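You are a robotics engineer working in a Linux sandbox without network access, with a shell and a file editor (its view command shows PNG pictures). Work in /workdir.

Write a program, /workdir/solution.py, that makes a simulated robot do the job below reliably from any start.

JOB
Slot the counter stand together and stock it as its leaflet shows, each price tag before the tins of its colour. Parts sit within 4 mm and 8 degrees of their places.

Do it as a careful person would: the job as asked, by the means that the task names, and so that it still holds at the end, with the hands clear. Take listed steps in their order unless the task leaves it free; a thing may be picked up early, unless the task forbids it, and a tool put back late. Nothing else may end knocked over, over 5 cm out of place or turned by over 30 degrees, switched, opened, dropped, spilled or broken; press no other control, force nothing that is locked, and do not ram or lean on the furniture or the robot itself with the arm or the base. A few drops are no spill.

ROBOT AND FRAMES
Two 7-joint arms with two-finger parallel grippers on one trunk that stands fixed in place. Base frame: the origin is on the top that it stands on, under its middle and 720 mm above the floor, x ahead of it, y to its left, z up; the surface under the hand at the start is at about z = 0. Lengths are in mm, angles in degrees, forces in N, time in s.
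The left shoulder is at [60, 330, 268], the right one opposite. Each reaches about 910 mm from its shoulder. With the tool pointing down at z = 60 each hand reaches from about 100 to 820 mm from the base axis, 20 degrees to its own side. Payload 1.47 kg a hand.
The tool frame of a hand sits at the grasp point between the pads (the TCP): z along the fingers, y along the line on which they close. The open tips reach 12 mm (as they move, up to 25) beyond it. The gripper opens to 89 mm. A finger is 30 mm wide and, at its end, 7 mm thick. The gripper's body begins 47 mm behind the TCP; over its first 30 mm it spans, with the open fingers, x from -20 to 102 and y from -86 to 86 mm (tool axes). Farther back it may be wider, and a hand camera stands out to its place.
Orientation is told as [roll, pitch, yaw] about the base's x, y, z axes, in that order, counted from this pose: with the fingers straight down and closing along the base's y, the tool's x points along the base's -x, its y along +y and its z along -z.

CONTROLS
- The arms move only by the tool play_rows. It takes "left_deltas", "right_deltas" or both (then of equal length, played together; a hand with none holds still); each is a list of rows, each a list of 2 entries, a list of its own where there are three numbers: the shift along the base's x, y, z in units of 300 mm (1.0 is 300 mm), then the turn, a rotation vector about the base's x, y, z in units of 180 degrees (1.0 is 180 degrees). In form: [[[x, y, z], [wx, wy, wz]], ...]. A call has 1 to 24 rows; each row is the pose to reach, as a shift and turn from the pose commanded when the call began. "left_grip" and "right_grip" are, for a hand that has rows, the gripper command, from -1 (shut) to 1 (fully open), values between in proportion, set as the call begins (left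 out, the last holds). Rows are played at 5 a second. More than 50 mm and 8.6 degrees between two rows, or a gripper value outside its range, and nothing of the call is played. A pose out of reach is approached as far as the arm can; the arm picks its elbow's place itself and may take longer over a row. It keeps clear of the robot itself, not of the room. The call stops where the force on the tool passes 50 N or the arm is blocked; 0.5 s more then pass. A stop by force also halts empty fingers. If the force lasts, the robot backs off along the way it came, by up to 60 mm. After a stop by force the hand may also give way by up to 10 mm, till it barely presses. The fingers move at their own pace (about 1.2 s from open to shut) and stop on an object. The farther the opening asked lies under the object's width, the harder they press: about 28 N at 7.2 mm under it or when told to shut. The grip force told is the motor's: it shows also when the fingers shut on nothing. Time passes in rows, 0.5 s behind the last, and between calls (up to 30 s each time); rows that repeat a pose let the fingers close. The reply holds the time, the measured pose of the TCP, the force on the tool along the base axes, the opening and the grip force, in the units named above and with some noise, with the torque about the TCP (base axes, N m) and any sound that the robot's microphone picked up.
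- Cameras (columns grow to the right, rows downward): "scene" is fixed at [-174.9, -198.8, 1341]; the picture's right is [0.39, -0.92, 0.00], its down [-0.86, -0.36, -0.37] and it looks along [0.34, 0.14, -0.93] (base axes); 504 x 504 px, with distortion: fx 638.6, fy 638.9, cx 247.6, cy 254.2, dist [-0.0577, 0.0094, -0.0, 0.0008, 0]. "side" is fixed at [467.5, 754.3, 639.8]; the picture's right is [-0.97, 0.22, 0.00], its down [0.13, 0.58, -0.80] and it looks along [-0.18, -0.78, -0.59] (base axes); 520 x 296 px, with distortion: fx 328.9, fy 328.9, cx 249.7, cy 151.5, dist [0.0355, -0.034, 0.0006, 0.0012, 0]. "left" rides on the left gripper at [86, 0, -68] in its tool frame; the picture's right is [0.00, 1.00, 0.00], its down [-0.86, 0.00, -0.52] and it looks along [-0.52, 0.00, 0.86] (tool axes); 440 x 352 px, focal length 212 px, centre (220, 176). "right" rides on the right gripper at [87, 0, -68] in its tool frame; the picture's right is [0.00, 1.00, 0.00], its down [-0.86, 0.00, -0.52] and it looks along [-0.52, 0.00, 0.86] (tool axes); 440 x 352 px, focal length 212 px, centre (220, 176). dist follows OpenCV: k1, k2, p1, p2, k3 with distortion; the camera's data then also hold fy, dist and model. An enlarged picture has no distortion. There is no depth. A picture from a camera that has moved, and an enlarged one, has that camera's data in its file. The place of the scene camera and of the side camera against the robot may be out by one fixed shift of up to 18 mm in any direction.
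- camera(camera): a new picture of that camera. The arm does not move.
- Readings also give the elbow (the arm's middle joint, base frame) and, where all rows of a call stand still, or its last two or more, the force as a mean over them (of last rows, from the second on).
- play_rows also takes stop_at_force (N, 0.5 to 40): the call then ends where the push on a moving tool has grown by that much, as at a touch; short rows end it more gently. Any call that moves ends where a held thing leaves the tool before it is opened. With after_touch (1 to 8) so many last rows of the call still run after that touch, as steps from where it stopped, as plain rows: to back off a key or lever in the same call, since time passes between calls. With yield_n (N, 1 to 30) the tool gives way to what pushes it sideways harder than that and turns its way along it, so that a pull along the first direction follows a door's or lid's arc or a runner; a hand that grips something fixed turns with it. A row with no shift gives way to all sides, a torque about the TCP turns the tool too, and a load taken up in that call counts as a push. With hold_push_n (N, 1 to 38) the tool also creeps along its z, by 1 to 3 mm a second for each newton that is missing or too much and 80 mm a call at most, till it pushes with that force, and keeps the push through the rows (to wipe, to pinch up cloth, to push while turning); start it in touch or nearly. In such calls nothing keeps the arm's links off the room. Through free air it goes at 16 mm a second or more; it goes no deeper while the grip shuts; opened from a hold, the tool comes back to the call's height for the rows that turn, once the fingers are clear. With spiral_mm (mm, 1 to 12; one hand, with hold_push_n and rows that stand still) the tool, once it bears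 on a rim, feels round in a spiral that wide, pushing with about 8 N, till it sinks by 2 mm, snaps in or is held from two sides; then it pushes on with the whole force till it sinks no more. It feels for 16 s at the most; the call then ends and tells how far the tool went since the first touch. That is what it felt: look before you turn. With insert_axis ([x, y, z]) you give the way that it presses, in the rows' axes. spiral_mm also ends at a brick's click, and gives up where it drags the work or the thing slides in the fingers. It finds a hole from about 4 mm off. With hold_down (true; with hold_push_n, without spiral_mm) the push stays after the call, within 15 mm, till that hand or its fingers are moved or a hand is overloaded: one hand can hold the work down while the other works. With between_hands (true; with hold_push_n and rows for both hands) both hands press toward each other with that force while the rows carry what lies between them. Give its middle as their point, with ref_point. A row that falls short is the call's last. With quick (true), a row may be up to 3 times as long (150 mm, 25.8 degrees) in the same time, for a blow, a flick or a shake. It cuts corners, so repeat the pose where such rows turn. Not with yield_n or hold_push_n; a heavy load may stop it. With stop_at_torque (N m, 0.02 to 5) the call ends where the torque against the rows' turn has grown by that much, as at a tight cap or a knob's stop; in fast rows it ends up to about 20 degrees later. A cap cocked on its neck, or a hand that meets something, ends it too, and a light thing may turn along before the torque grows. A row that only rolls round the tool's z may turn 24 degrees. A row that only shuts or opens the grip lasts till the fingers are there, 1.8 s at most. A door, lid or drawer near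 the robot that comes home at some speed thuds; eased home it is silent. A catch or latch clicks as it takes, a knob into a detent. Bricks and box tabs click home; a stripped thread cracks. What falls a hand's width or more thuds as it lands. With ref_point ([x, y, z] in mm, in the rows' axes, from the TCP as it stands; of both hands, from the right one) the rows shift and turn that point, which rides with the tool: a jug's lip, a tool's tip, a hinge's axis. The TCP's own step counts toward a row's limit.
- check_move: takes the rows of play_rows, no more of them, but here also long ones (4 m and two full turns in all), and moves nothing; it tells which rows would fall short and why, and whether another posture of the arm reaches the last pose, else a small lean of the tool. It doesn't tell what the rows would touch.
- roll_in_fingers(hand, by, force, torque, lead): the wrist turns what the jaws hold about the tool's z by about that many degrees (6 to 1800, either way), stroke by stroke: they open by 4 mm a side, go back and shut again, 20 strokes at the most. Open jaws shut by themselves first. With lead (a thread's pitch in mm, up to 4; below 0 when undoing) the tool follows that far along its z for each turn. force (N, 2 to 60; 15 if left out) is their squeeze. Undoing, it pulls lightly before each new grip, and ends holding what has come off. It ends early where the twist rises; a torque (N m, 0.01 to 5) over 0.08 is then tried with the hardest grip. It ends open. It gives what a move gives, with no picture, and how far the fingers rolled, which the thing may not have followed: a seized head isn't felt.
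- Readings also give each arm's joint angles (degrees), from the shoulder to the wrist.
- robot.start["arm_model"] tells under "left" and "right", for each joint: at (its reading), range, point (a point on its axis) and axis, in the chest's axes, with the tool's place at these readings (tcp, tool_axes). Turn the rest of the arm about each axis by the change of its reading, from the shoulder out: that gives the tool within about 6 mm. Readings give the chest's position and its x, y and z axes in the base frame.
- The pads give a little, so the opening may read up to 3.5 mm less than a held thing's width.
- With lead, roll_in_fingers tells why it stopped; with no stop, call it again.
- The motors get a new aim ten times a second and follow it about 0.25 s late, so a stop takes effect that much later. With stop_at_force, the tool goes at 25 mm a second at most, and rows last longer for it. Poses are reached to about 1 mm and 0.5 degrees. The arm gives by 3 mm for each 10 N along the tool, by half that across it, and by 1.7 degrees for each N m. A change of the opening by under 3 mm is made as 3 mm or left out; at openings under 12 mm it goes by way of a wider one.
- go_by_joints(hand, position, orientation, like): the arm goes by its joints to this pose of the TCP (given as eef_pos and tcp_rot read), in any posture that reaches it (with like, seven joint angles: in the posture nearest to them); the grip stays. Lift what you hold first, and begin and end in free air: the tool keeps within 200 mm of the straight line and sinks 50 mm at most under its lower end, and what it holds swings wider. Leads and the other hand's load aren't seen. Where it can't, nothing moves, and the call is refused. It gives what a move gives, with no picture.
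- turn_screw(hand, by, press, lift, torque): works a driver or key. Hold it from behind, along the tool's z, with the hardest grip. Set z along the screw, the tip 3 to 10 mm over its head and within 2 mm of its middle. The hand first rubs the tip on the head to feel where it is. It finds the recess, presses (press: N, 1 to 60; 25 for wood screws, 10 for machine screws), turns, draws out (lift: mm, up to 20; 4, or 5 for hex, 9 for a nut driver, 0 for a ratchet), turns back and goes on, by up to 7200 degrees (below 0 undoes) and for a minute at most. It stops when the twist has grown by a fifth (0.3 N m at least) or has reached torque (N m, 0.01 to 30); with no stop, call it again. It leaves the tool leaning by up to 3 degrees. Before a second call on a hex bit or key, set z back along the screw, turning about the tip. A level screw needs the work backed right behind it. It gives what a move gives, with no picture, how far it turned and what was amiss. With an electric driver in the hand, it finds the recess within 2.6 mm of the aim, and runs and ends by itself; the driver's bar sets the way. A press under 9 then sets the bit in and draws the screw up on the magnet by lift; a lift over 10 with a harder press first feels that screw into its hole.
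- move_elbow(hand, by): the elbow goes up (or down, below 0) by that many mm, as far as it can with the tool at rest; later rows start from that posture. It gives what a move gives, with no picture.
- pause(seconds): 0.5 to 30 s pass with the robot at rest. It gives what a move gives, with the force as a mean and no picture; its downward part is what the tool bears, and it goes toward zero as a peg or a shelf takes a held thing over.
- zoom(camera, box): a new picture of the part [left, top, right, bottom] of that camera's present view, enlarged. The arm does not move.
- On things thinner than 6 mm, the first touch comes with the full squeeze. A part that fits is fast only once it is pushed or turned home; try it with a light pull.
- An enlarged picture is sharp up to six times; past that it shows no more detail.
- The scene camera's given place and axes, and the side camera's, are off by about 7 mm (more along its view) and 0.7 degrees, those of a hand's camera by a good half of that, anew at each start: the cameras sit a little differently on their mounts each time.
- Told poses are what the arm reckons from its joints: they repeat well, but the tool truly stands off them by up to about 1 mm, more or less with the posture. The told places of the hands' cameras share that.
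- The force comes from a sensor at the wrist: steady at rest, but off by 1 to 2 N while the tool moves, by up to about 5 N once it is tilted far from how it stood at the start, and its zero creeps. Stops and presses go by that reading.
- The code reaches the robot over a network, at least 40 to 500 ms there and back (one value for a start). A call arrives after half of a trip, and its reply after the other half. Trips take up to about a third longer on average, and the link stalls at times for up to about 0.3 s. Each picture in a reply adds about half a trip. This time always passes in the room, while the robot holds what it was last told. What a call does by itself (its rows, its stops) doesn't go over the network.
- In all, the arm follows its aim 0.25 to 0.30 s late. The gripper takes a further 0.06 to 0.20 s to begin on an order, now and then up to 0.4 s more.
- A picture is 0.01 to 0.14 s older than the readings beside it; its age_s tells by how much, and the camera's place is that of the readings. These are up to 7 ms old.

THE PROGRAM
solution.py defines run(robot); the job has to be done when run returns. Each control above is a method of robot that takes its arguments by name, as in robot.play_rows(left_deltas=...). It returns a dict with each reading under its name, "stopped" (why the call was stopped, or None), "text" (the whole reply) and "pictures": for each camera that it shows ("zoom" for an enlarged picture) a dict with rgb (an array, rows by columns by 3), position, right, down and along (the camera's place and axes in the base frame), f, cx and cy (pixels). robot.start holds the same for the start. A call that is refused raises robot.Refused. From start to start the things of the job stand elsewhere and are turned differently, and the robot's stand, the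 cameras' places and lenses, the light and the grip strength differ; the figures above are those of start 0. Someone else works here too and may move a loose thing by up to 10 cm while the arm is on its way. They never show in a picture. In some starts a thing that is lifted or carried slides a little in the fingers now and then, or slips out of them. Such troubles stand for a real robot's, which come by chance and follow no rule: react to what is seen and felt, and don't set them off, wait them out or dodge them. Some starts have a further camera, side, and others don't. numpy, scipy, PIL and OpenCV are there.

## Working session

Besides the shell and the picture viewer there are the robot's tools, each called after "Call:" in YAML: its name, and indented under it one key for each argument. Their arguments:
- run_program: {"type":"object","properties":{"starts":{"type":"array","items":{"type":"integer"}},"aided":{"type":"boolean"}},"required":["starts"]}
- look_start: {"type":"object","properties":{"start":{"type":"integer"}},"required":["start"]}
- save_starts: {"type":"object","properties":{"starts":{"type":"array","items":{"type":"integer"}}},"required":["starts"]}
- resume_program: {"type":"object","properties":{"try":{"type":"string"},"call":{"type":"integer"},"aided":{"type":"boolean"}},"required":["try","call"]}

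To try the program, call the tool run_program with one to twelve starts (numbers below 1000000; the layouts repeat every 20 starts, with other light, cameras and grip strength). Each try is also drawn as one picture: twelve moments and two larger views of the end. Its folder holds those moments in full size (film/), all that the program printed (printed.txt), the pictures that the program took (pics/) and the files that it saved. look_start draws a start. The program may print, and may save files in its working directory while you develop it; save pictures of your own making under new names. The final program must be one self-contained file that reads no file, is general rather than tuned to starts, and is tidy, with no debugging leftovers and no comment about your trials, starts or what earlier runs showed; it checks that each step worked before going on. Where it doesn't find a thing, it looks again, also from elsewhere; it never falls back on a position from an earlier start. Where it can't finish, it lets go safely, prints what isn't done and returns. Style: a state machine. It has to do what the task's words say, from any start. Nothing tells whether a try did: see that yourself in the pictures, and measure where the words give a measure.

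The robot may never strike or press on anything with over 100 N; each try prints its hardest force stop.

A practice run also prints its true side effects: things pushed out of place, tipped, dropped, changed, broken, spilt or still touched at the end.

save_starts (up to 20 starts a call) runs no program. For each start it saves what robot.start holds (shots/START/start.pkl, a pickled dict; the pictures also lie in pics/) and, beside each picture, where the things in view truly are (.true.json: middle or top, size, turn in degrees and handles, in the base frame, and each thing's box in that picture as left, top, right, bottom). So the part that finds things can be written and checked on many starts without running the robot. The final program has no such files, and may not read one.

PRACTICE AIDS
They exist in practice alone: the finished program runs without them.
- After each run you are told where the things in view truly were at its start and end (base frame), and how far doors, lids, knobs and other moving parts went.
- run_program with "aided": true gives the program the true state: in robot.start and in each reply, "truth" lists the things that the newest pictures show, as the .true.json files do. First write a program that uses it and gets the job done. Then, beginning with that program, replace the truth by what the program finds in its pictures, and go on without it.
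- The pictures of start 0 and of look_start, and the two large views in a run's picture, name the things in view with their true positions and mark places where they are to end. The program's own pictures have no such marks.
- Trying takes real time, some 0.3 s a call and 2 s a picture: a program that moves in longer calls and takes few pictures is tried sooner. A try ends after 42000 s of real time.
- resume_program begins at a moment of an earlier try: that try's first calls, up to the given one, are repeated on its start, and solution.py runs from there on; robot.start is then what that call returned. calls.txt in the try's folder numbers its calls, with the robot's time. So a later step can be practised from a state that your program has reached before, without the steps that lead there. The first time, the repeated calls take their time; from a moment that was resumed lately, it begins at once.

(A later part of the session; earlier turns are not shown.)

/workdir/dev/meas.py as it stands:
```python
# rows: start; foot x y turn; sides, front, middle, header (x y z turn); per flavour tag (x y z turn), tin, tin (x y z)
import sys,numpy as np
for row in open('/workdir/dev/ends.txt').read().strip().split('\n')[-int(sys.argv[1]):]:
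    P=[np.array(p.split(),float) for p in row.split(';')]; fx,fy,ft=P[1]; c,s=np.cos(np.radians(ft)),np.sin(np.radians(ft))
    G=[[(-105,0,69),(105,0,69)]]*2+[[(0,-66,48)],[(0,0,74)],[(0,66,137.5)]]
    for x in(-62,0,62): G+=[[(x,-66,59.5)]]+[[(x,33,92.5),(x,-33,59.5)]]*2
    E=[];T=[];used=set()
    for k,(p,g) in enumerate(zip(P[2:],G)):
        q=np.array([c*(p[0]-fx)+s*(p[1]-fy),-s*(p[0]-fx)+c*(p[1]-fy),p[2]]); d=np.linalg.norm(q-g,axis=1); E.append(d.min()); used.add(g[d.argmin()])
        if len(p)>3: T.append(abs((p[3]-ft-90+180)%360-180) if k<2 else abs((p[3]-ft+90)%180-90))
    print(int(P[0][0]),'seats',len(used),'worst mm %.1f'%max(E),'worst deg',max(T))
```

Call:
run_program:
  starts: [501,509,519]

```text
start 501: the program ran to its end; ended at 2259 s after 1574 calls; force stops 0; side effects: none; picture: runs/079_start501/film.png
truly, at the start (base frame, mm): stand foot middle [252.0, 29.0, 27.0], turned 172.0 degrees; sloping side board middle [315.0, 290.0, 65.0], turned -90.0 degrees; sloping side board middle [359.0, 290.0, 65.0], turned -90.0 degrees; low front board middle [227.0, 290.0, 28.0], turned -90.0 degrees; middle board middle [271.0, 290.0, 32.0], turned -90.0 degrees; header board middle [403.0, 290.0, 86.0], turned -90.0 degrees; strawberry price tag middle [220.0, -356.0, 26.0], turned -90.0 degrees; strawberry wafer tin middle [287.0, -280.0, 52.0], turned -90.0 degrees; strawberry wafer tin middle [362.0, -356.0, 52.0], turned -90.0 degrees; pandan price tag middle [344.0, -151.0, 14.0], turned -10.0 degrees; pandan wafer tin middle [287.0, -356.0, 52.0], turned -90.0 degrees; pandan wafer tin middle [362.0, -204.0, 52.0], turned -90.0 degrees; vanilla price tag middle [220.0, -280.0, 26.0], turned -90.0 degrees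; vanilla wafer tin middle [287.0, -204.0, 52.0], turned -90.0 degrees; vanilla wafer tin middle [362.0, -280.0, 52.0], turned -90.0 degrees; strawberry wafer multipack middle [501.0, -406.0, 257.0], turned 87.0 degrees
truly, at the end (base frame, mm): stand foot middle [252.0, 29.0, 27.0], turned 172.0 degrees; sloping side board middle [355.0, 15.0, 69.0], turned -98.0 degrees; sloping side board middle [147.0, 44.0, 69.0], turned -98.0 degrees; low front board middle [261.0, 95.0, 48.0], turned 172.0 degrees; middle board middle [251.0, 29.0, 74.0], turned 172.0 degrees; header board middle [242.0, -36.0, 138.0], turned 172.0 degrees; strawberry price tag middle [324.0, 86.0, 60.0], turned 173.0 degrees; strawberry wafer tin middle [310.0, -12.0, 93.0], turned 156.0 degrees; strawberry wafer tin middle [318.0, 53.0, 60.0], turned -152.0 degrees; pandan price tag middle [262.0, 94.0, 60.0], turned -8.0 degrees; pandan wafer tin middle [257.0, 61.0, 60.0], turned -170.0 degrees; pandan wafer tin middle [248.0, -4.0, 93.0], turned 171.0 degrees; vanilla price tag middle [201.0, 103.0, 60.0], turned 172.0 degrees; vanilla wafer tin middle [187.0, 4.0, 93.0], turned 166.0 degrees; vanilla wafer tin middle [196.0, 69.0, 60.0], turned 172.0 degrees; strawberry wafer multipack middle [501.0, -406.0, 257.0], turned 87.0 degrees
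truly, parts that move: left full carton flap turns from 0 (shut) to 190 (open) degrees: 243 at the start, 243 to 243 on the way, 243 at the end; cardboard liner flap turns from 0 (shut) to 93 (open) degrees: 93 at the start, 93 to 93 on the way, 93 at the end
Setback: the strawberry tag has slid too far in the fingers.
Setback: a pose is out of the right arm's reach.
Setback: a pose is out of the right arm's reach.
The stand is built and stocked.

start 509: the program ran to its end; ended at 1873 s after 1326 calls; force stops 0; side effects: none; picture: runs/079_start509/film.png
truly, at the start (base frame, mm): stand foot middle [255.0, 4.0, 27.0], turned 78.0 degrees; sloping side board middle [319.0, 323.0, 65.0], turned -90.0 degrees; sloping side board middle [363.0, 323.0, 65.0], turned -90.0 degrees; low front board middle [231.0, 322.0, 28.0], turned -90.0 degrees; middle board middle [275.0, 322.0, 32.0], turned -90.0 degrees; header board middle [407.0, 323.0, 86.0], turned -90.0 degrees; strawberry price tag middle [220.0, -356.0, 26.0], turned -90.0 degrees; strawberry wafer tin middle [287.0, -280.0, 52.0], turned -90.0 degrees; strawberry wafer tin middle [362.0, -356.0, 52.0], turned -90.0 degrees; pandan price tag middle [220.0, -204.0, 26.0], turned -90.0 degrees; pandan wafer tin middle [287.0, -356.0, 52.0], turned -90.0 degrees; pandan wafer tin middle [362.0, -204.0, 52.0], turned -90.0 degrees; vanilla price tag middle [220.0, -280.0, 26.0], turned -90.0 degrees; vanilla wafer tin middle [287.0, -204.0, 52.0], turned -90.0 degrees; vanilla wafer tin middle [362.0, -280.0, 52.0], turned -90.0 degrees; left full carton flap middle [234.0, -705.0, 402.0], turned to 243.0 degrees (shut 0.0, open 190.0)
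truly, at the end (base frame, mm): stand foot middle [255.0, 4.0, 27.0], turned 78.0 degrees; sloping side board middle [233.0, -98.0, 69.0], turned 168.0 degrees; sloping side board middle [277.0, 107.0, 69.0], turned 168.0 degrees; low front board middle [320.0, -10.0, 48.0], turned 78.0 degrees; middle board middle [255.0, 5.0, 74.0], turned 78.0 degrees; header board middle [191.0, 19.0, 138.0], turned 78.0 degrees; strawberry price tag middle [307.0, -69.0, 60.0], turned 78.0 degrees; strawberry wafer tin middle [210.0, -50.0, 93.0], turned 96.0 degrees; strawberry wafer tin middle [274.0, -62.0, 60.0], turned 120.0 degrees; pandan price tag middle [320.0, -10.0, 60.0], turned 78.0 degrees; pandan wafer tin middle [288.0, -3.0, 60.0], turned 96.0 degrees; pandan wafer tin middle [222.0, 12.0, 93.0], turned 79.0 degrees; vanilla price tag middle [333.0, 51.0, 60.0], turned -102.0 degrees; vanilla wafer tin middle [236.0, 71.0, 93.0], turned 73.0 degrees; vanilla wafer tin middle [301.0, 58.0, 60.0], turned 78.0 degrees; left full carton flap middle [234.0, -705.0, 402.0], turned to 243.0 degrees (shut 0.0, open 190.0)
truly, parts that move: left full carton flap turns from 0 (shut) to 190 (open) degrees: 243 at the start, 243 to 243 on the way, 243 at the end; cardboard liner flap turns from 0 (shut) to 93 (open) degrees: 93 at the start, 93 to 93 on the way, 93 at the end
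Setback: the right hand met something.
Setback: the front board slipped out of the fingers.
The stand is built and stocked.

start 519: the program ran to its end; ended at 2075 s after 1236 calls; force stops 0; side effects: none; picture: runs/079_start519/film.png
truly, at the start (base frame, mm): stand foot middle [318.0, 7.0, 27.0], turned -92.0 degrees; sloping side board middle [315.0, 290.0, 65.0], turned -90.0 degrees; sloping side board middle [359.0, 290.0, 65.0], turned -90.0 degrees; low front board middle [227.0, 290.0, 28.0], turned -90.0 degrees; middle board middle [271.0, 290.0, 32.0], turned -90.0 degrees; header board middle [403.0, 290.0, 86.0], turned -90.0 degrees; strawberry price tag middle [201.0, -349.0, 26.0], turned -93.0 degrees; strawberry wafer tin middle [271.0, -277.0, 52.0], turned -93.0 degrees; strawberry wafer tin middle [343.0, -356.0, 52.0], turned -93.0 degrees; pandan price tag middle [208.0, -198.0, 26.0], turned -93.0 degrees; pandan wafer tin middle [268.0, -353.0, 52.0], turned -93.0 degrees; pandan wafer tin middle [350.0, -204.0, 52.0], turned -93.0 degrees; vanilla price tag middle [205.0, -274.0, 26.0], turned -93.0 degrees; vanilla wafer tin middle [288.0, -186.0, 52.0], turned 2.0 degrees; vanilla wafer tin middle [346.0, -280.0, 52.0], turned -93.0 degrees; strawberry wafer multipack middle [501.0, -406.0, 257.0], turned 87.0 degrees
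truly, at the end (base frame, mm): stand foot middle [318.0, 7.0, 27.0], turned -92.0 degrees; sloping side board middle [322.0, 111.0, 69.0], turned -2.0 degrees; sloping side board middle [314.0, -99.0, 69.0], turned -3.0 degrees; low front board middle [252.0, 10.0, 48.0], turned -92.0 degrees; middle board middle [318.0, 6.0, 74.0], turned -92.0 degrees; header board middle [384.0, 3.0, 138.0], turned -93.0 degrees; strawberry price tag middle [255.0, 73.0, 60.0], turned 87.0 degrees; strawberry wafer tin middle [354.0, 66.0, 93.0], turned -95.0 degrees; strawberry wafer tin middle [287.0, 71.0, 60.0], turned -114.0 degrees; pandan price tag middle [252.0, 10.0, 60.0], turned -92.0 degrees; pandan wafer tin middle [285.0, 9.0, 60.0], turned -59.0 degrees; pandan wafer tin middle [351.0, 5.0, 93.0], turned -95.0 degrees; vanilla price tag middle [249.0, -51.0, 60.0], turned -92.0 degrees; vanilla wafer tin middle [348.0, -57.0, 93.0], turned 0.0 degrees; vanilla wafer tin middle [283.0, -54.0, 60.0], turned -95.0 degrees; left full carton flap middle [234.0, -705.0, 402.0], turned to 243.0 degrees (shut 0.0, open 190.0)
truly, parts that move: left full carton flap turns from 0 (shut) to 190 (open) degrees: 243 at the start, 243 to 243 on the way, 243 at the end; cardboard liner flap turns from 0 (shut) to 93 (open) degrees: 93 at the start, 93 to 93 on the way, 93 at the end
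The stand is built and stocked.
```

```bash
cd /workdir; cat >> dev/ends.txt <<'E'
501;252 29 172;355 15 69 -98;147 44 69 -98;261 95 48 172;251 29 74 172;242 -36 138 172;324 86 60 173;310 -12 93;318 53 60;262 94 60 -8;257 61 60;248 -4 93;201 103 60 172;187 4 93;196 69 60
509;255 4 78;233 -98 69 168;277 107 69 168;320 -10 48 78;255 5 74 78;191 19 138 78;307 -69 60 78;210 -50 93;274 -62 60;320 -10 60 78;288 -3 60;222 12 93;333 51 60 -102;236 71 93;301 58 60
519;318 7 -92;322 111 69 -2;314 -99 69 -3;252 10 48 -92;318 6 74 -92;384 3 138 -93;255 73 60 87;354 66 93;287 71 60;252 10 60 -92;285 9 60;351 5 93;249 -51 60 -92;348 -57 93;283 -54 60
E
python3 dev/meas.py 3; ls runs/079_start509/film | head -20
```

```text
501 seats 14 worst mm 1.6 worst deg 1.0
509 seats 14 worst mm 1.6 worst deg 0.0
519 seats 14 worst mm 2.1 worst deg 1.0
00_0s.png
01_48s.png
02_95s.png
03_153s.png
04_286s.png
05_438s.png
06_668s.png
07_835s.png
08_1029s.png
09_1266s.png
10_1557s.png
11_1873s.png
```

View /workdir/runs/079_start509/film.png

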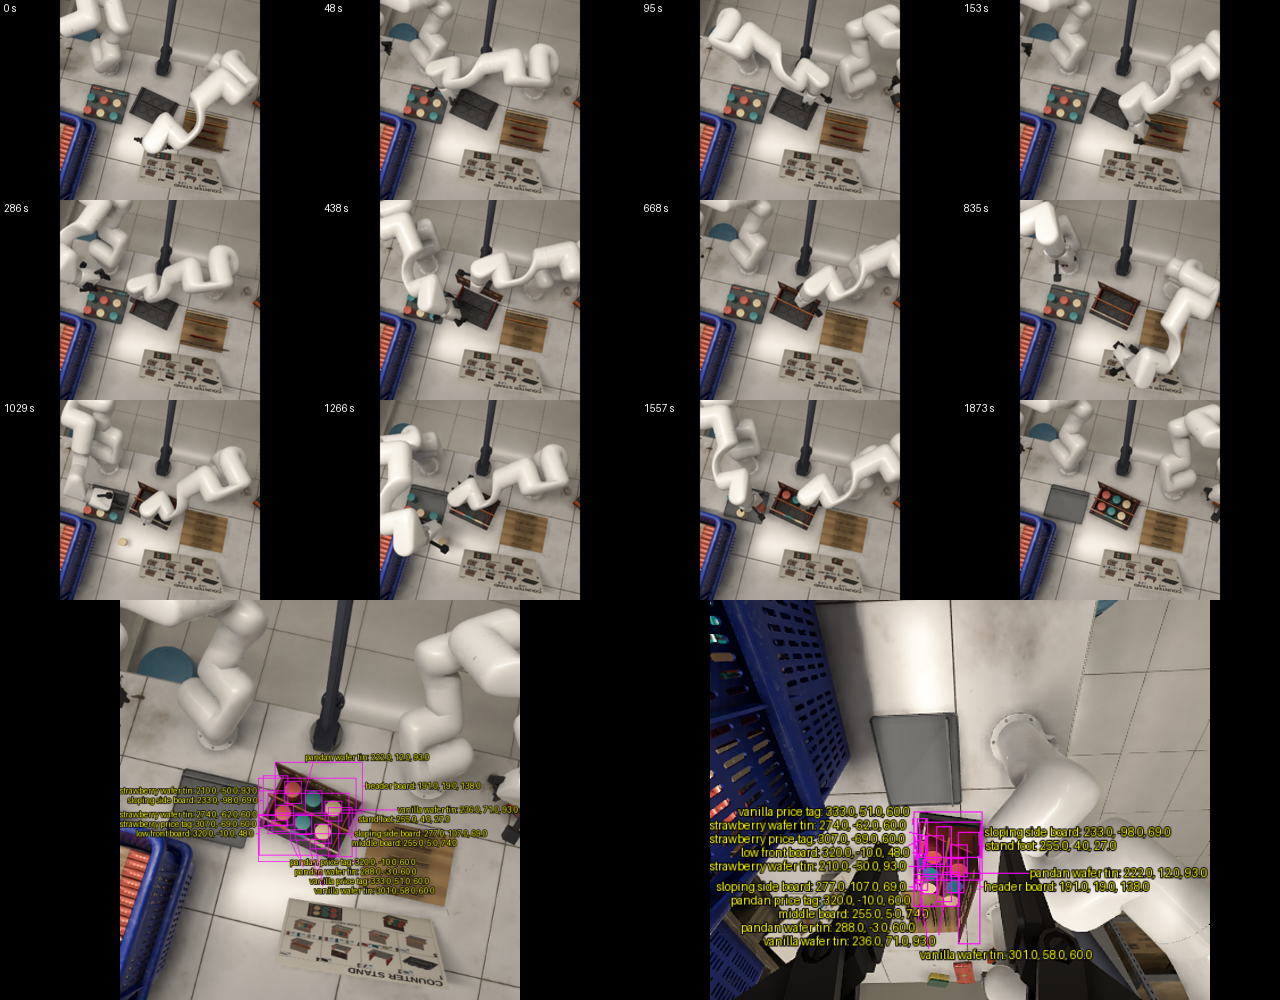

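```bash
cd /workdir; cat > dev/cs.py <<'E'
import sys
L=[l.split() for l in open(sys.argv[1]+'/calls.txt')]
s=''
for l in L:
    n=int(l[0]); c={'play_rows':'p','go_by_joints':'g','pause':'.','zoom':'Z'}.get(l[3],'?')
    if len(l)>4: c='!'+' '.join(l[4:])
    if n%100==1: s+='\n%d %s '%(n,l[1])
    s+=c
print(s)
E
python3 dev/cs.py runs/079_start509; head -8 runs/079_start509/calls.txt; python3 dev/cs.py runs/079_start501 | sed -n 7,12p; cat runs/079_start509/pics/000_right.json | head -c 400
```

```text
1 7.3 pggggggggggggggg.ZZZZ.ZZZggggggggggg.ZZZZZZgggggg.ZZZZgggg.ZZZZggggggggggggggg.ZZZZgggg.ZZZZZZgggg.Z
101 115.9 ZZZZZgggggggggggggggggg.Zggggg.ZZZZgggg.ZZZZgggg.ZZZZgggggg.ZZZZpggg.Z.Zpppppggggggggg.Zp.Zggggggggg
201 276.9 g.Zppppp.Z.Zpgggggg.Z.Zppppppppp.Zpggggg.Z.Zpppppggggggg.Zp.Zgggggggg.Zppppp.Z.Zpgggggg.Z.Zpppppgggg
301 431.5 gggggggg.Zp.Zgg.Zggggggggggggg.Zppppppp.Z.Zppgggggggggggggggggggggggggggggggg.Z.Zpppppgggggggg.Zp.Zg
401 568.0 gggggggggg.Zppppp.Z.Zpgggggggggg.Z.Zpppppgggggggggggggggggg.Zggg.ZZZZgggg.ZZggggggg.ZZZZgggggg.ZZZZp
501 714.0 ggggggggggggggggggg.Z.Zpppppgggggggggggg.Zp.Zggg.Zppppp.Z.Zpggggggggggggg.Z.Zpppppggggggggggggg.Zp.Z
601 849.6 gg.Zppppp.Z.Zppgggggggggg.Z.Zpppppgggggggggggg.Z.Zgpppp.Zppggggggggggggggggggggg.Z.Zpppppggggggggg.Z
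701 994.8 p.Zggggggggggggg.Zppppp.Zgggggggggggggg.Zpggggggggggg.Z.Zpppppgggggggggggggggggg.Zp.Zgggggg.Zppppp.Z
801 1127.4 .Zppgggggggggggggggggg.Z.Zpppppggggggggg.Zpp.Zgggggggg.Zgggggggggggggg.Zppppp.Zgggggggggggggg.Zggggg
901 1260.5 gggggggg.Zppggggggggggggg.Z.Zpppppgggggggggggggggg.Zpp.Zgggggggg.Zgggggg.Zppppp.Zgggg.Zgggggg.Zpgggg
1001 1402.0 gggggggggg.Z.Zpppppggggggggggggg.Zpp.Zgggggg.Zgggggggggggg.Zppppp.Zgggggggg.Zgggggggg.Zpggggggggggg.
1101 1534.3 Z.Zpppppgggggggg.Zp.Zgggggg.Zppppp.Zg.Zpgggggggggggggggggg.Z.Zpppppgggggggggggg.Zp.Z.Zppppp.Zggggggg
1201 1685.1 ggggg.Zpgggggggggggggggggggggggggg.Z.Zpppppgggggggggg.Zp.Zggggggggggggggggg.Zppppp.Z.Zpgggg.Zgg.ZZZZ
1301 1818.1 ggg.ZZZZgggggggggggggggggg
1 7.3 s play_rows
2 8.3 s go_by_joints
3 9.3 s go_by_joints
4 10.4 s go_by_joints
5 11.4 s go_by_joints
6 12.4 s go_by_joints
7 13.4 s go_by_joints
8 14.4 s go_by_joints
501 723.1 gggg.Zp.Zgggg.Zppppp.Z.Zpggggggggggggg.Z.Zpppppggggggggggggggg.Zp.Zggggg.Zpgggg.Z.Zggggggpppp.Zpgggg
601 866.9 .Zgggggg.Zpggggggggggggggggggggg.Z.Zpppppgggggggggggg.Zp.Zggggggggggggg.Zppppp.Z.Zgggg.Zgggggggggggg
701 1005.2 g.Zpgggggggggg.Z.Zpppppggggggggggggggggpppp.Zgg.Zggg.Zpgg.Z.Zpppppgggggggggggggggggggggg.Zp.Zgggg.Zp
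801 1154.3 pppp.Z.Zppgggggggg.Z.Zpppppggggggggggggggggggggggg.Z.Z.Z.Z.Z.Zggggpppp.Zpgggggg.Zgggg.ZZZZgggggg.ZZZ
901 1294.3 Zggggggggggggggggg.Z.Zpppppgggggggggg.Zp.Zgggggggggggggggggggg.Zppppp.Z.Zppggggggggggggggggg.Z.Zpppp
1001 1440.6 pgggggggggggggggggggg.Zpp.Zggggg.Zggggggggggggg.Zppppp.Z.Zppggggggggggggggggggggggg.Z.Zpppppgggggggg
{"position": [107.6, -592.4, 345.3], "right": [0.0004, 1.0, 0.0018], "down": [0.8559, -0.0013, 0.5172], "along": [0.5172, 0.0013, -0.8559], "f": 212.4, "cx": 220.0, "cy": 176.0, "age_s": 0.02}
```

```bash
cd /workdir; ls runs/079_start509/pics | head -12; cat runs/079_start509/pics/000_left.json; echo; python3 - <<'E'
import cv2,numpy as np,glob,os,json
d='runs/079_start509/pics/'
n=lambda f:int(os.path.basename(f).split('_')[0])
fs=sorted(glob.glob(d+'*_zoom.png'),key=n)
print([n(f) for f in fs][:90])
E
cat runs/079_start509/printed.txt; sed -n 160,235p runs/079_start509/calls.txt | grep play | tr '\n' ';'
```

```text
000_left.json
000_left.png
000_right.json
000_right.png
000_scene.json
000_scene.png
000_side.json
000_side.png
022_zoom.json
022_zoom.png
023_zoom.json
023_zoom.png
{"position": [373.7, 57.0, 424.1], "right": [0.0012, 1.0, 0.0037], "down": [0.8572, -0.003, 0.5151], "along": [0.5151, 0.0026, -0.8572], "f": 212.4, "cx": 220.0, "cy": 176.0, "age_s": 0.025}
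[22, 23, 24, 25, 28, 29, 30, 46, 47, 48, 49, 50, 51, 61, 62, 63, 64, 71, 72, 74, 75, 95, 96, 98, 99, 106, 107, 108, 109, 110, 111, 119, 120, 121, 122, 123, 124, 148, 156, 157, 158, 159, 166, 167, 168, 169, 176, 177, 178, 179, 188, 189, 190, 191, 198, 200, 218, 221, 234, 242, 244, 254, 256, 269, 277, 279, 294, 297, 308, 316, 318, 327, 329, 350, 353, 357, 373, 383, 385, 422, 424, 440, 443, 457, 464, 466, 480, 482, 508, 513]
Setback: the right hand met something.
Setback: the front board slipped out of the fingers.
The stand is built and stocked.
165 230.4 s play_rows;173 240.1 s play_rows;174 243.1 s play_rows;175 244.2 s play_rows;176 245.9 s play_rows;177 247.1 s play_rows;189 261.5 s play_rows;204 281.6 s play_rows;205 283.4 s play_rows;206 285.9 s play_rows;207 286.9 s play_rows;208 288.7 s play_rows;213 296.3 s play_rows;224 315.3 s play_rows;225 318.3 s play_rows;226 319.5 s play_rows;227 321.1 s play_rows;228 326.1 s play_rows;229 326.9 s play_rows;230 330.6 s play_rows;231 331.7 s play_rows;232 333.5 s play_rows;235 336.5 s play_rows;
```

```bash
cd /workdir; sed -n 430,445p runs/079_start509/calls.txt | tr '\n' ';'; python3 - <<'E'
import cv2,numpy as np,glob,os,json
d='runs/079_start509/pics/'
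n=lambda f:int(os.path.basename(f).split('_')[0])
fs=sorted([f for f in glob.glob(d+'*_zoom.png') if 480<=n(f)<=600],key=n)
print([n(f) for f in fs])
fs=fs[:3]+fs[9:11]+fs[-5:]
ims=[]
for f in fs:
    im=cv2.resize(cv2.imread(f),(330,264)); cv2.putText(im,str(n(f)),(5,20),0,0.6,(0,0,255),2); ims.append(im)
while len(ims)%5: ims.append(ims[0]*0)
cv2.imwrite('my/m.png',np.vstack([np.hstack(ims[i:i+5]) for i in range(0,len(ims),5)]))
E
```

```text
430 611.8 s go_by_joints;431 612.9 s go_by_joints;432 613.9 s go_by_joints;433 615.7 s pause;434 615.8 s zoom;435 618.6 s pause;436 618.6 s zoom;437 619.7 s play_rows;438 622.7 s play_rows;439 624.1 s play_rows;440 625.6 s play_rows;441 629.3 s play_rows;442 632.2 s go_by_joints;443 633.2 s go_by_joints;444 634.4 s go_by_joints;445 635.5 s go_by_joints;[480, 482, 508, 513, 514, 515, 516, 523, 524, 533, 534, 535, 536, 544, 545, 546, 547, 570, 572, 592, 595, 600]
```

View /workdir/my/m.png

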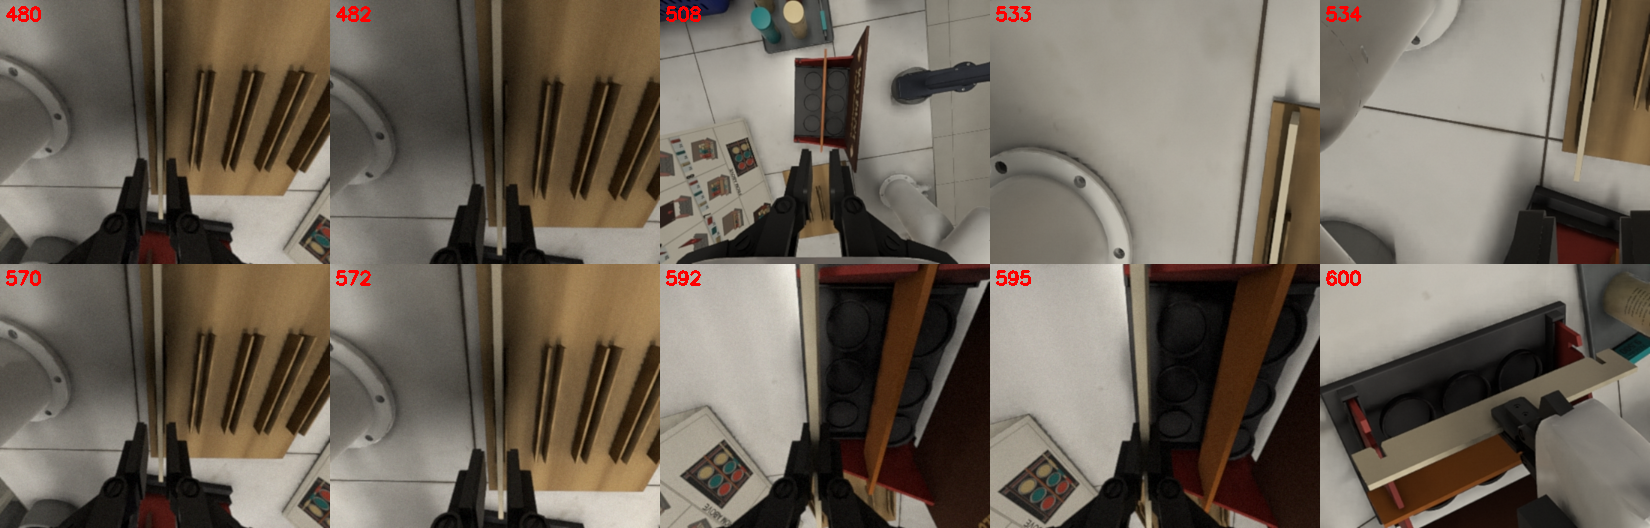

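Call:
run_program:
  starts: [503,504,506]

```text
start 503: the program ran to its end; ended at 2180 s after 1370 calls; force stops 0; side effects: none; picture: runs/080_start503/film.png
truly, at the start (base frame, mm): stand foot middle [295.0, -32.0, 27.0], turned 13.0 degrees; sloping side board middle [315.0, 240.0, 65.0], turned -90.0 degrees; sloping side board middle [359.0, 240.0, 65.0], turned -90.0 degrees; low front board middle [227.0, 240.0, 28.0], turned -90.0 degrees; middle board middle [271.0, 240.0, 32.0], turned -90.0 degrees; header board middle [403.0, 240.0, 86.0], turned -90.0 degrees; strawberry price tag middle [220.0, -406.0, 26.0], turned -90.0 degrees; strawberry wafer tin middle [287.0, -330.0, 52.0], turned -90.0 degrees; strawberry wafer tin middle [362.0, -406.0, 52.0], turned -90.0 degrees; pandan price tag middle [220.0, -254.0, 26.0], turned -90.0 degrees; pandan wafer tin middle [287.0, -406.0, 52.0], turned -90.0 degrees; pandan wafer tin middle [362.0, -254.0, 52.0], turned -90.0 degrees; vanilla price tag middle [295.0, -188.0, 5.0], turned -178.0 degrees; vanilla wafer tin middle [287.0, -254.0, 52.0], turned -90.0 degrees; vanilla wafer tin middle [362.0, -330.0, 52.0], turned -90.0 degrees; left full carton flap middle [234.0, -755.0, 402.0], turned to 243.0 degrees (shut 0.0, open 190.0)
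truly, at the end (base frame, mm): stand foot middle [295.0, -32.0, 27.0], turned 13.0 degrees; sloping side board middle [195.0, -55.0, 69.0], turned 103.0 degrees; sloping side board middle [399.0, -8.0, 69.0], turned 103.0 degrees; low front board middle [311.0, -96.0, 48.0], turned 13.0 degrees; middle board middle [297.0, -32.0, 74.0], turned 13.0 degrees; header board middle [283.0, 33.0, 138.0], turned 13.0 degrees; strawberry price tag middle [251.0, -110.0, 60.0], turned 13.0 degrees; strawberry wafer tin middle [242.0, -78.0, 60.0], turned 13.0 degrees; strawberry wafer tin middle [229.0, -14.0, 93.0], turned -5.0 degrees; pandan price tag middle [311.0, -96.0, 60.0], turned -167.0 degrees; pandan wafer tin middle [304.0, -64.0, 60.0], turned -5.0 degrees; pandan wafer tin middle [290.0, 0.0, 93.0], turned 12.0 degrees; vanilla price tag middle [372.0, -82.0, 60.0], turned -167.0 degrees; vanilla wafer tin middle [350.0, 14.0, 93.0], turned 12.0 degrees; vanilla wafer tin middle [364.0, -50.0, 60.0], turned 12.0 degrees; left full carton flap middle [234.0, -755.0, 402.0], turned to 243.0 degrees (shut 0.0, open 190.0)
truly, parts that move: left full carton flap turns from 0 (shut) to 190 (open) degrees: 243 at the start, 243 to 243 on the way, 243 at the end; cardboard liner flap turns from 0 (shut) to 93 (open) degrees: 93 at the start, 93 to 93 on the way, 93 at the end
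Setback: the right hand met something.
Setback: the middle board slipped out of the fingers.
The stand is built and stocked.

start 504: the program ran to its end; ended at 1864 s after 1302 calls; force stops 0; side effects: none; picture: runs/080_start504/film.png
truly, at the start (base frame, mm): stand foot middle [244.0, 16.0, 27.0], turned 15.0 degrees; sloping side board middle [315.0, 290.0, 65.0], turned -90.0 degrees; sloping side board middle [359.0, 290.0, 65.0], turned -90.0 degrees; low front board middle [227.0, 290.0, 28.0], turned -90.0 degrees; middle board middle [271.0, 290.0, 32.0], turned -90.0 degrees; header board middle [403.0, 290.0, 86.0], turned -90.0 degrees; strawberry price tag middle [220.0, -356.0, 26.0], turned -90.0 degrees; strawberry wafer tin middle [287.0, -280.0, 52.0], turned -90.0 degrees; strawberry wafer tin middle [362.0, -356.0, 52.0], turned -90.0 degrees; pandan price tag middle [297.0, -137.0, 5.0], turned -154.0 degrees; pandan wafer tin middle [275.0, -370.0, 52.0], turned -101.0 degrees; pandan wafer tin middle [362.0, -204.0, 52.0], turned -90.0 degrees; vanilla price tag middle [220.0, -280.0, 26.0], turned -90.0 degrees; vanilla wafer tin middle [287.0, -204.0, 52.0], turned -90.0 degrees; vanilla wafer tin middle [362.0, -280.0, 52.0], turned -90.0 degrees; strawberry wafer multipack middle [501.0, -406.0, 257.0], turned 87.0 degrees
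truly, at the end (base frame, mm): stand foot middle [244.0, 16.0, 27.0], turned 15.0 degrees; sloping side board middle [143.0, -10.0, 69.0], turned 105.0 degrees; sloping side board middle [346.0, 42.0, 69.0], turned 104.0 degrees; low front board middle [261.0, -48.0, 48.0], turned 14.0 degrees; middle board middle [245.0, 16.0, 74.0], turned 14.0 degrees; header board middle [229.0, 80.0, 138.0], turned 15.0 degrees; strawberry price tag middle [201.0, -63.0, 60.0], turned 15.0 degrees; strawberry wafer tin middle [177.0, 32.0, 93.0], turned 14.0 degrees; strawberry wafer tin middle [193.0, -31.0, 60.0], turned 32.0 degrees; pandan price tag middle [261.0, -48.0, 60.0], turned -166.0 degrees; pandan wafer tin middle [253.0, -15.0, 60.0], turned -14.0 degrees; pandan wafer tin middle [236.0, 48.0, 93.0], turned 15.0 degrees; vanilla price tag middle [321.0, -33.0, 60.0], turned 15.0 degrees; vanilla wafer tin middle [296.0, 63.0, 93.0], turned 14.0 degrees; vanilla wafer tin middle [312.0, -1.0, 60.0], turned 14.0 degrees; left full carton flap middle [234.0, -705.0, 402.0], turned to 243.0 degrees (shut 0.0, open 190.0)
truly, parts that move: left full carton flap turns from 0 (shut) to 190 (open) degrees: 243 at the start, 243 to 243 on the way, 243 at the end; cardboard liner flap turns from 0 (shut) to 93 (open) degrees: 93 at the start, 93 to 93 on the way, 93 at the end
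The stand is built and stocked.

start 506: the program ran to its end; ended at 1918 s after 1265 calls; force stops 0; side effects: none; picture: runs/080_start506/film.png
truly, at the start (base frame, mm): stand foot middle [267.0, -4.0, 27.0], turned -15.0 degrees; sloping side board middle [315.0, 290.0, 65.0], turned -90.0 degrees; sloping side board middle [359.0, 290.0, 65.0], turned -90.0 degrees; low front board middle [227.0, 290.0, 28.0], turned -90.0 degrees; middle board middle [271.0, 290.0, 32.0], turned -90.0 degrees; header board middle [403.0, 290.0, 86.0], turned -90.0 degrees; strawberry price tag middle [214.0, -339.0, 26.0], turned -90.0 degrees; strawberry wafer tin middle [281.0, -264.0, 52.0], turned -90.0 degrees; strawberry wafer tin middle [356.0, -340.0, 52.0], turned -90.0 degrees; pandan price tag middle [214.0, -187.0, 26.0], turned -90.0 degrees; pandan wafer tin middle [281.0, -340.0, 52.0], turned -90.0 degrees; pandan wafer tin middle [356.0, -188.0, 52.0], turned -90.0 degrees; vanilla price tag middle [214.0, -263.0, 26.0], turned -90.0 degrees; vanilla wafer tin middle [281.0, -188.0, 52.0], turned -90.0 degrees; vanilla wafer tin middle [356.0, -264.0, 52.0], turned -90.0 degrees; strawberry wafer multipack middle [501.0, -406.0, 257.0], turned 87.0 degrees
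truly, at the end (base frame, mm): stand foot middle [267.0, -5.0, 27.0], turned -15.0 degrees; sloping side board middle [167.0, 22.0, 69.0], turned 75.0 degrees; sloping side board middle [369.0, -32.0, 69.0], turned 75.0 degrees; low front board middle [250.0, -68.0, 48.0], turned -15.0 degrees; middle board middle [268.0, -5.0, 74.0], turned -15.0 degrees; header board middle [286.0, 59.0, 138.0], turned -15.0 degrees; strawberry price tag middle [191.0, -52.0, 60.0], turned -15.0 degrees; strawberry wafer tin middle [216.0, 43.0, 93.0], turned -15.0 degrees; strawberry wafer tin middle [198.0, -20.0, 60.0], turned -14.0 degrees; pandan price tag middle [250.0, -68.0, 60.0], turned -15.0 degrees; pandan wafer tin middle [259.0, -35.0, 60.0], turned -16.0 degrees; pandan wafer tin middle [275.0, 26.0, 93.0], turned -15.0 degrees; vanilla price tag middle [309.0, -84.0, 60.0], turned -15.0 degrees; vanilla wafer tin middle [336.0, 10.0, 93.0], turned -15.0 degrees; vanilla wafer tin middle [319.0, -52.0, 60.0], turned -16.0 degrees; left full carton flap middle [234.0, -705.0, 402.0], turned to 243.0 degrees (shut 0.0, open 190.0)
truly, parts that move: cardboard liner flap turns from 0 (shut) to 93 (open) degrees: 93 at the start, 93 to 93 on the way, 93 at the end; left full carton flap turns from 0 (shut) to 190 (open) degrees: 243 at the start, 243 to 243 on the way, 243 at the end
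The stand is built and stocked.
```

```bash
cd /workdir; cat >> dev/ends.txt <<'E'
503;295 -32 13;195 -55 69 103;399 -8 69 103;311 -96 48 13;297 -32 74 13;283 33 138 13;251 -110 60 13;242 -78 60;229 -14 93;311 -96 60 -167;304 -64 60;290 0 93;372 -82 60 -167;350 14 93;364 -50 60
504;244 16 15;143 -10 69 105;346 42 69 104;261 -48 48 14;245 16 74 14;229 80 138 15;201 -63 60 15;177 32 93;193 -31 60;261 -48 60 -166;253 -15 60;236 48 93;321 -33 60 15;296 63 93;312 -1 60
506;267 -5 -15;167 22 69 75;369 -32 69 75;250 -68 48 -15;268 -5 74 -15;286 59 138 -15;191 -52 60 -15;216 43 93;198 -20 60;250 -68 60 -15;259 -35 60;275 26 93;309 -84 60 -15;336 10 93;319 -52 60
E
python3 dev/meas.py 3; python3 dev/cs.py runs/080_start503 | sed -n 4,8p; grep -l "met something" runs/*/printed.txt | while read f; do echo $f; grep -h -A1 "met something" $f | grep Setback | head -4; done | tail -60
```

```text
503 seats 14 worst mm 3.0 worst deg 0.0
504 seats 14 worst mm 2.2 worst deg 1.0
506 seats 14 worst mm 2.0 worst deg 0.0
201 326.8 ggg.Zppppp.Z.Zpgggggggg.Z.Zppppppppp.Zpggggg.Z.Zpppppggggggggggggggggggg.Zp.Zggggggggggg.Zppppp.Z.Zp
301 490.9 gggg.Z.Zpppppggggggggggggg.Zp.Zggg.Zppppppp.Z.Zppggggggggg.Z.Zpppppgggggg.Zgggg.ZZZZggggg.ZZZZggg.ZZ
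401 652.0 ZZggggggg.ZZZZpggggggggggg.Z.Zpppppggggggggg.Zp.Zgggggg.Zppppp.Zggggggggggg.Zpgggggggggggggggg.Z.Zpp
501 811.6 pppggggggggg.Zp.Zggggg.Zppppp.Zg.Zpgggggggggggggggg.Z.Zpppppggggggggggg.Zp.Zgggggggg.Zppppp.Z.Zpgggg
601 966.7 ggggggggggg.Z.Zpppppgggggggg.Zp.Zggggggggggggg.Zppppp.Z.Zggggggggggggggggg.Zgggg.Zpggggggggggggggggg
runs/012_start0/printed.txt
Setback: the right hand met something.
Setback: the front board did not go home.
runs/013_start23/printed.txt
Setback: the left hand met something.
Setback: the right hand met something.
Setback: the left hand met something.
Setback: the right hand met something.
runs/025_start20/printed.txt
Setback: the left hand met something.
Setback: the left hand met something.
runs/030_start20/printed.txt
Setback: the right hand met something.
Setback: the left hand met something.
runs/038_start82/printed.txt
Setback: the right hand met something.
Setback: the right hand met something.
Setback: the right hand met something.
Setback: the right hand met something.
runs/038_start86/printed.txt
Setback: the left hand met something.
Setback: the pandan tin slipped out of the fingers.
runs/038_start87/printed.txt
Setback: the left hand met something.
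Setback: the left hand met something.
Setback: the left hand met something.
Setback: the left hand met something.
runs/039_start89/printed.txt
Setback: the left hand met something.
Setback: go_by_joints was refused: it found no way there; nothing moved.
runs/051_start108/printed.txt
Setback: the left hand met something.
Setback: the left hand met something.
runs/052_start106/printed.txt
Setback: the left hand met something.
runs/076_start510/printed.txt
Setback: the left hand met something.
runs/079_start509/printed.txt
Setback: the right hand met something.
Setback: the front board slipped out of the fingers.
runs/080_start503/printed.txt
Setback: the right hand met something.
Setback: the middle board slipped out of the fingers.
```

```bash
cd /workdir; sed -n 359,370p runs/080_start503/calls.txt | tr '\n' ';'; echo; sed -n 427,437p runs/080_start503/calls.txt | tr '\n' ';'; python3 - <<'E'
import cv2,numpy as np,glob,os,json
d='runs/080_start503/pics/'
n=lambda f:int(os.path.basename(f).split('_')[0])
fs=sorted([f for f in glob.glob(d+'*_zoom.png') if 392<=n(f)<=505],key=n)
print([n(f) for f in fs])
fs=fs[:2]+fs[7:11]+fs[-6:]
ims=[]
for f in fs:
    im=cv2.resize(cv2.imread(f),(330,264)); cv2.putText(im,str(n(f)),(5,20),0,0.6,(0,0,255),2); ims.append(im)
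while len(ims)%4: ims.append(ims[0]*0)
cv2.imwrite('my/m.png',np.vstack([np.hstack(ims[i:i+4]) for i in range(0,len(ims),4)]))
E
```

```text
359 586.9 s pause;360 587.1 s zoom;361 589.3 s pause;362 589.5 s zoom;363 590.6 s play_rows;364 593.8 s play_rows;365 595.4 s play_rows;366 597.4 s play_rows;367 601.2 s play_rows;368 604.2 s go_by_joints;369 605.4 s go_by_joints;370 606.8 s go_by_joints;
427 698.1 s pause;428 698.3 s zoom;429 700.5 s pause;430 700.7 s zoom;431 702.0 s play_rows;432 705.1 s play_rows;433 706.7 s play_rows;434 708.5 s play_rows;435 709.8 s play_rows;436 713.2 s go_by_joints;437 714.5 s go_by_joints;[404, 406, 420, 426, 427, 428, 429, 436, 437, 438, 439, 445, 446, 447, 448, 457, 458, 459, 460, 475, 477, 494, 497, 505]
```

View /workdir/my/m.png

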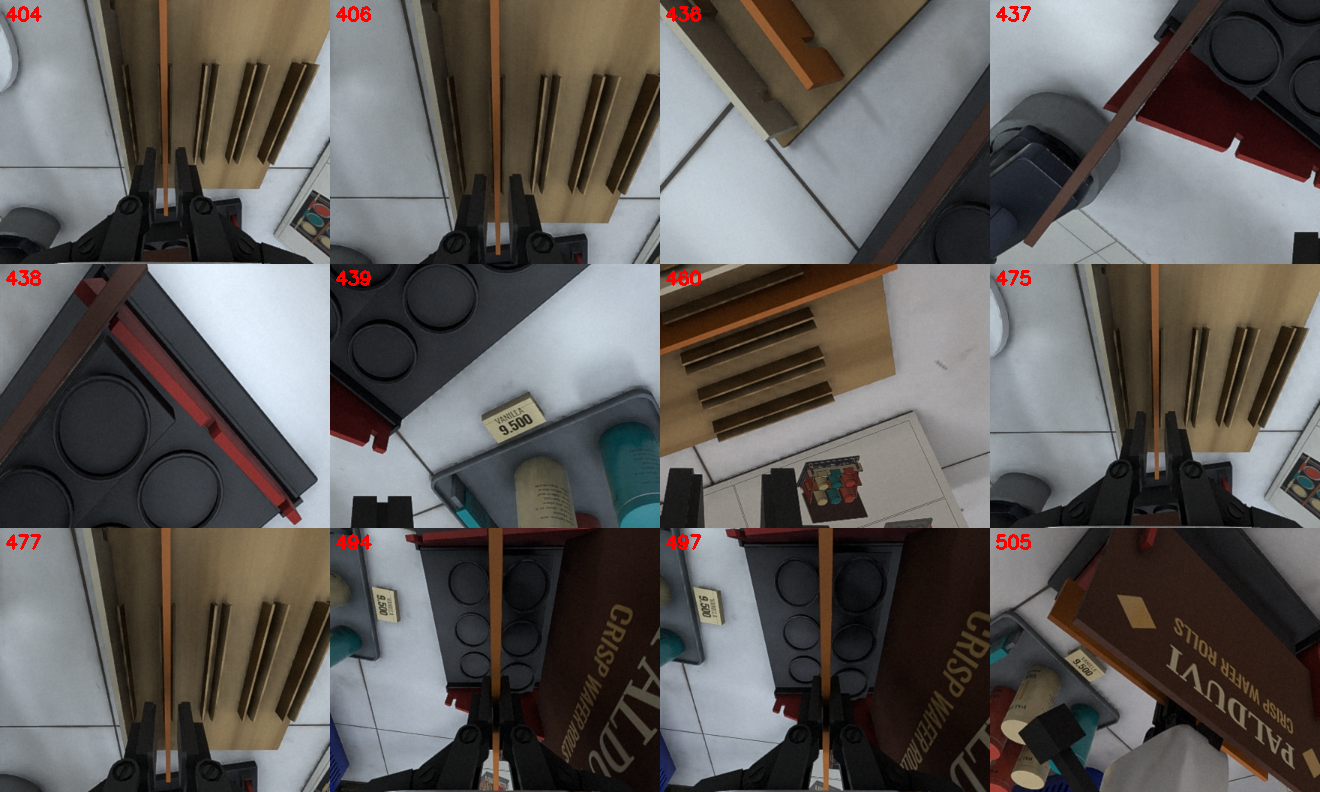

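Call:
run_program:
  starts: [512,516,617]

```text
start 512: the program ran to its end; ended at 1855 s after 1288 calls; force stops 0; side effects: none; picture: runs/081_start512/film.png
truly, at the start (base frame, mm): stand foot middle [334.0, -34.0, 27.0], turned -1.0 degrees; sloping side board middle [316.0, 281.0, 65.0], turned -95.0 degrees; sloping side board middle [360.0, 277.0, 65.0], turned -95.0 degrees; low front board middle [228.0, 289.0, 28.0], turned -95.0 degrees; middle board middle [272.0, 285.0, 32.0], turned -95.0 degrees; header board middle [404.0, 273.0, 86.0], turned -95.0 degrees; strawberry price tag middle [202.0, -337.0, 26.0], turned -93.0 degrees; strawberry wafer tin middle [273.0, -265.0, 52.0], turned -93.0 degrees; strawberry wafer tin middle [343.0, -345.0, 52.0], turned -93.0 degrees; pandan price tag middle [210.0, -185.0, 26.0], turned -93.0 degrees; pandan wafer tin middle [255.0, -339.0, 52.0], turned 164.0 degrees; pandan wafer tin middle [352.0, -194.0, 52.0], turned -93.0 degrees; vanilla price tag middle [206.0, -261.0, 26.0], turned -93.0 degrees; vanilla wafer tin middle [277.0, -189.0, 52.0], turned -93.0 degrees; vanilla wafer tin middle [348.0, -269.0, 52.0], turned -93.0 degrees; strawberry wafer multipack middle [501.0, -406.0, 257.0], turned 87.0 degrees
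truly, at the end (base frame, mm): stand foot middle [334.0, -34.0, 27.0], turned -1.0 degrees; sloping side board middle [230.0, -32.0, 69.0], turned 89.0 degrees; sloping side board middle [440.0, -37.0, 69.0], turned 89.0 degrees; low front board middle [333.0, -100.0, 48.0], turned -1.0 degrees; middle board middle [335.0, -34.0, 74.0], turned -1.0 degrees; header board middle [337.0, 32.0, 138.0], turned -1.0 degrees; strawberry price tag middle [269.0, -99.0, 60.0], turned 179.0 degrees; strawberry wafer tin middle [271.0, -66.0, 60.0], turned -27.0 degrees; strawberry wafer tin middle [273.0, 0.0, 93.0], turned -7.0 degrees; pandan price tag middle [332.0, -100.0, 60.0], turned -2.0 degrees; pandan wafer tin middle [333.0, -67.0, 60.0], turned -145.0 degrees; pandan wafer tin middle [336.0, -1.0, 93.0], turned -5.0 degrees; vanilla price tag middle [394.0, -101.0, 60.0], turned -1.0 degrees; vanilla wafer tin middle [398.0, -2.0, 93.0], turned -10.0 degrees; vanilla wafer tin middle [395.0, -69.0, 60.0], turned -5.0 degrees; left full carton flap middle [234.0, -705.0, 402.0], turned to 243.0 degrees (shut 0.0, open 190.0)
truly, parts that move: left full carton flap turns from 0 (shut) to 190 (open) degrees: 243 at the start, 243 to 243 on the way, 243 at the end
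The stand is built and stocked.

start 516: the program ran to its end; ended at 2058 s after 1318 calls; force stops 0; side effects: none; picture: runs/081_start516/film.png
truly, at the start (base frame, mm): stand foot middle [357.0, 47.0, 27.0], turned 104.0 degrees; sloping side board middle [315.0, 340.0, 65.0], turned -90.0 degrees; sloping side board middle [359.0, 340.0, 65.0], turned -90.0 degrees; low front board middle [227.0, 340.0, 28.0], turned -90.0 degrees; middle board middle [271.0, 340.0, 32.0], turned -90.0 degrees; header board middle [403.0, 340.0, 86.0], turned -90.0 degrees; strawberry price tag middle [206.0, -305.0, 18.0], turned -88.0 degrees; strawberry wafer tin middle [287.0, -230.0, 52.0], turned -90.0 degrees; strawberry wafer tin middle [362.0, -306.0, 52.0], turned -90.0 degrees; pandan price tag middle [220.0, -154.0, 26.0], turned -90.0 degrees; pandan wafer tin middle [287.0, -306.0, 52.0], turned -90.0 degrees; pandan wafer tin middle [362.0, -154.0, 52.0], turned -90.0 degrees; vanilla price tag middle [220.0, -230.0, 26.0], turned -90.0 degrees; vanilla wafer tin middle [267.0, -140.0, 52.0], turned -179.0 degrees; vanilla wafer tin middle [362.0, -230.0, 52.0], turned -90.0 degrees; strawberry wafer multipack middle [501.0, -356.0, 257.0], turned 87.0 degrees
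truly, at the end (base frame, mm): stand foot middle [357.0, 47.0, 27.0], turned 104.0 degrees; sloping side board middle [382.0, -53.0, 69.0], turned -166.0 degrees; sloping side board middle [331.0, 150.0, 69.0], turned -166.0 degrees; low front board middle [421.0, 64.0, 48.0], turned 104.0 degrees; middle board middle [357.0, 48.0, 74.0], turned 104.0 degrees; header board middle [292.0, 33.0, 138.0], turned 104.0 degrees; strawberry price tag middle [436.0, 3.0, 60.0], turned -76.0 degrees; strawberry wafer tin middle [403.0, -5.0, 60.0], turned 105.0 degrees; strawberry wafer tin middle [339.0, -20.0, 93.0], turned 104.0 degrees; pandan price tag middle [421.0, 64.0, 60.0], turned -75.0 degrees; pandan wafer tin middle [388.0, 55.0, 60.0], turned 106.0 degrees; pandan wafer tin middle [324.0, 39.0, 93.0], turned 69.0 degrees; vanilla price tag middle [406.0, 123.0, 60.0], turned 104.0 degrees; vanilla wafer tin middle [310.0, 99.0, 93.0], turned 15.0 degrees; vanilla wafer tin middle [374.0, 116.0, 60.0], turned 104.0 degrees; strawberry wafer multipack middle [501.0, -356.0, 257.0], turned 87.0 degrees
truly, parts that move: cardboard liner flap turns from 0 (shut) to 93 (open) degrees: 93 at the start, 93 to 93 on the way, 93 at the end; left full carton flap turns from 0 (shut) to 190 (open) degrees: 243 at the start, 243 to 243 on the way, 243 at the end
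The stand is built and stocked.

start 617: the program ran to its end; ended at 2201 s after 1456 calls; force stops 0; side effects: none; picture: runs/081_start617/film.png
truly, at the start (base frame, mm): stand foot middle [328.0, 10.0, 27.0], turned -94.0 degrees; sloping side board middle [315.0, 290.0, 65.0], turned -90.0 degrees; sloping side board middle [359.0, 290.0, 65.0], turned -90.0 degrees; low front board middle [227.0, 290.0, 28.0], turned -90.0 degrees; middle board middle [271.0, 290.0, 32.0], turned -90.0 degrees; header board middle [403.0, 290.0, 86.0], turned -90.0 degrees; strawberry price tag middle [208.0, -356.0, 26.0], turned -90.0 degrees; strawberry wafer tin middle [275.0, -281.0, 52.0], turned -90.0 degrees; strawberry wafer tin middle [350.0, -357.0, 52.0], turned -90.0 degrees; pandan price tag middle [209.0, -204.0, 26.0], turned -90.0 degrees; pandan wafer tin middle [263.0, -361.0, 52.0], turned 23.0 degrees; pandan wafer tin middle [351.0, -205.0, 52.0], turned -90.0 degrees; vanilla price tag middle [269.0, -145.0, 5.0], turned -5.0 degrees; vanilla wafer tin middle [276.0, -205.0, 52.0], turned -90.0 degrees; vanilla wafer tin middle [350.0, -281.0, 52.0], turned -90.0 degrees; strawberry wafer multipack middle [501.0, -406.0, 257.0], turned 87.0 degrees
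truly, at the end (base frame, mm): stand foot middle [328.0, 10.0, 27.0], turned -94.0 degrees; sloping side board middle [335.0, 113.0, 69.0], turned -4.0 degrees; sloping side board middle [321.0, -96.0, 69.0], turned -4.0 degrees; low front board middle [263.0, 14.0, 48.0], turned -94.0 degrees; middle board middle [328.0, 9.0, 74.0], turned -94.0 degrees; header board middle [394.0, 3.0, 138.0], turned -94.0 degrees; strawberry price tag middle [267.0, 77.0, 60.0], turned 86.0 degrees; strawberry wafer tin middle [366.0, 70.0, 93.0], turned -58.0 degrees; strawberry wafer tin middle [300.0, 74.0, 60.0], turned -112.0 degrees; pandan price tag middle [263.0, 15.0, 60.0], turned -94.0 degrees; pandan wafer tin middle [295.0, 12.0, 60.0], turned 0.0 degrees; pandan wafer tin middle [360.0, 7.0, 93.0], turned -94.0 degrees; vanilla price tag middle [258.0, -47.0, 60.0], turned 86.0 degrees; vanilla wafer tin middle [357.0, -54.0, 93.0], turned -94.0 degrees; vanilla wafer tin middle [292.0, -49.0, 60.0], turned -94.0 degrees; left full carton flap middle [234.0, -705.0, 402.0], turned to 243.0 degrees (shut 0.0, open 190.0)
truly, parts that move: left full carton flap turns from 0 (shut) to 190 (open) degrees: 243 at the start, 243 to 243 on the way, 243 at the end; cardboard liner flap turns from 0 (shut) to 93 (open) degrees: 93 at the start, 93 to 93 on the way, 93 at the end
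Setback: the fingers missed the vanilla tag.
The stand is built and stocked.
```

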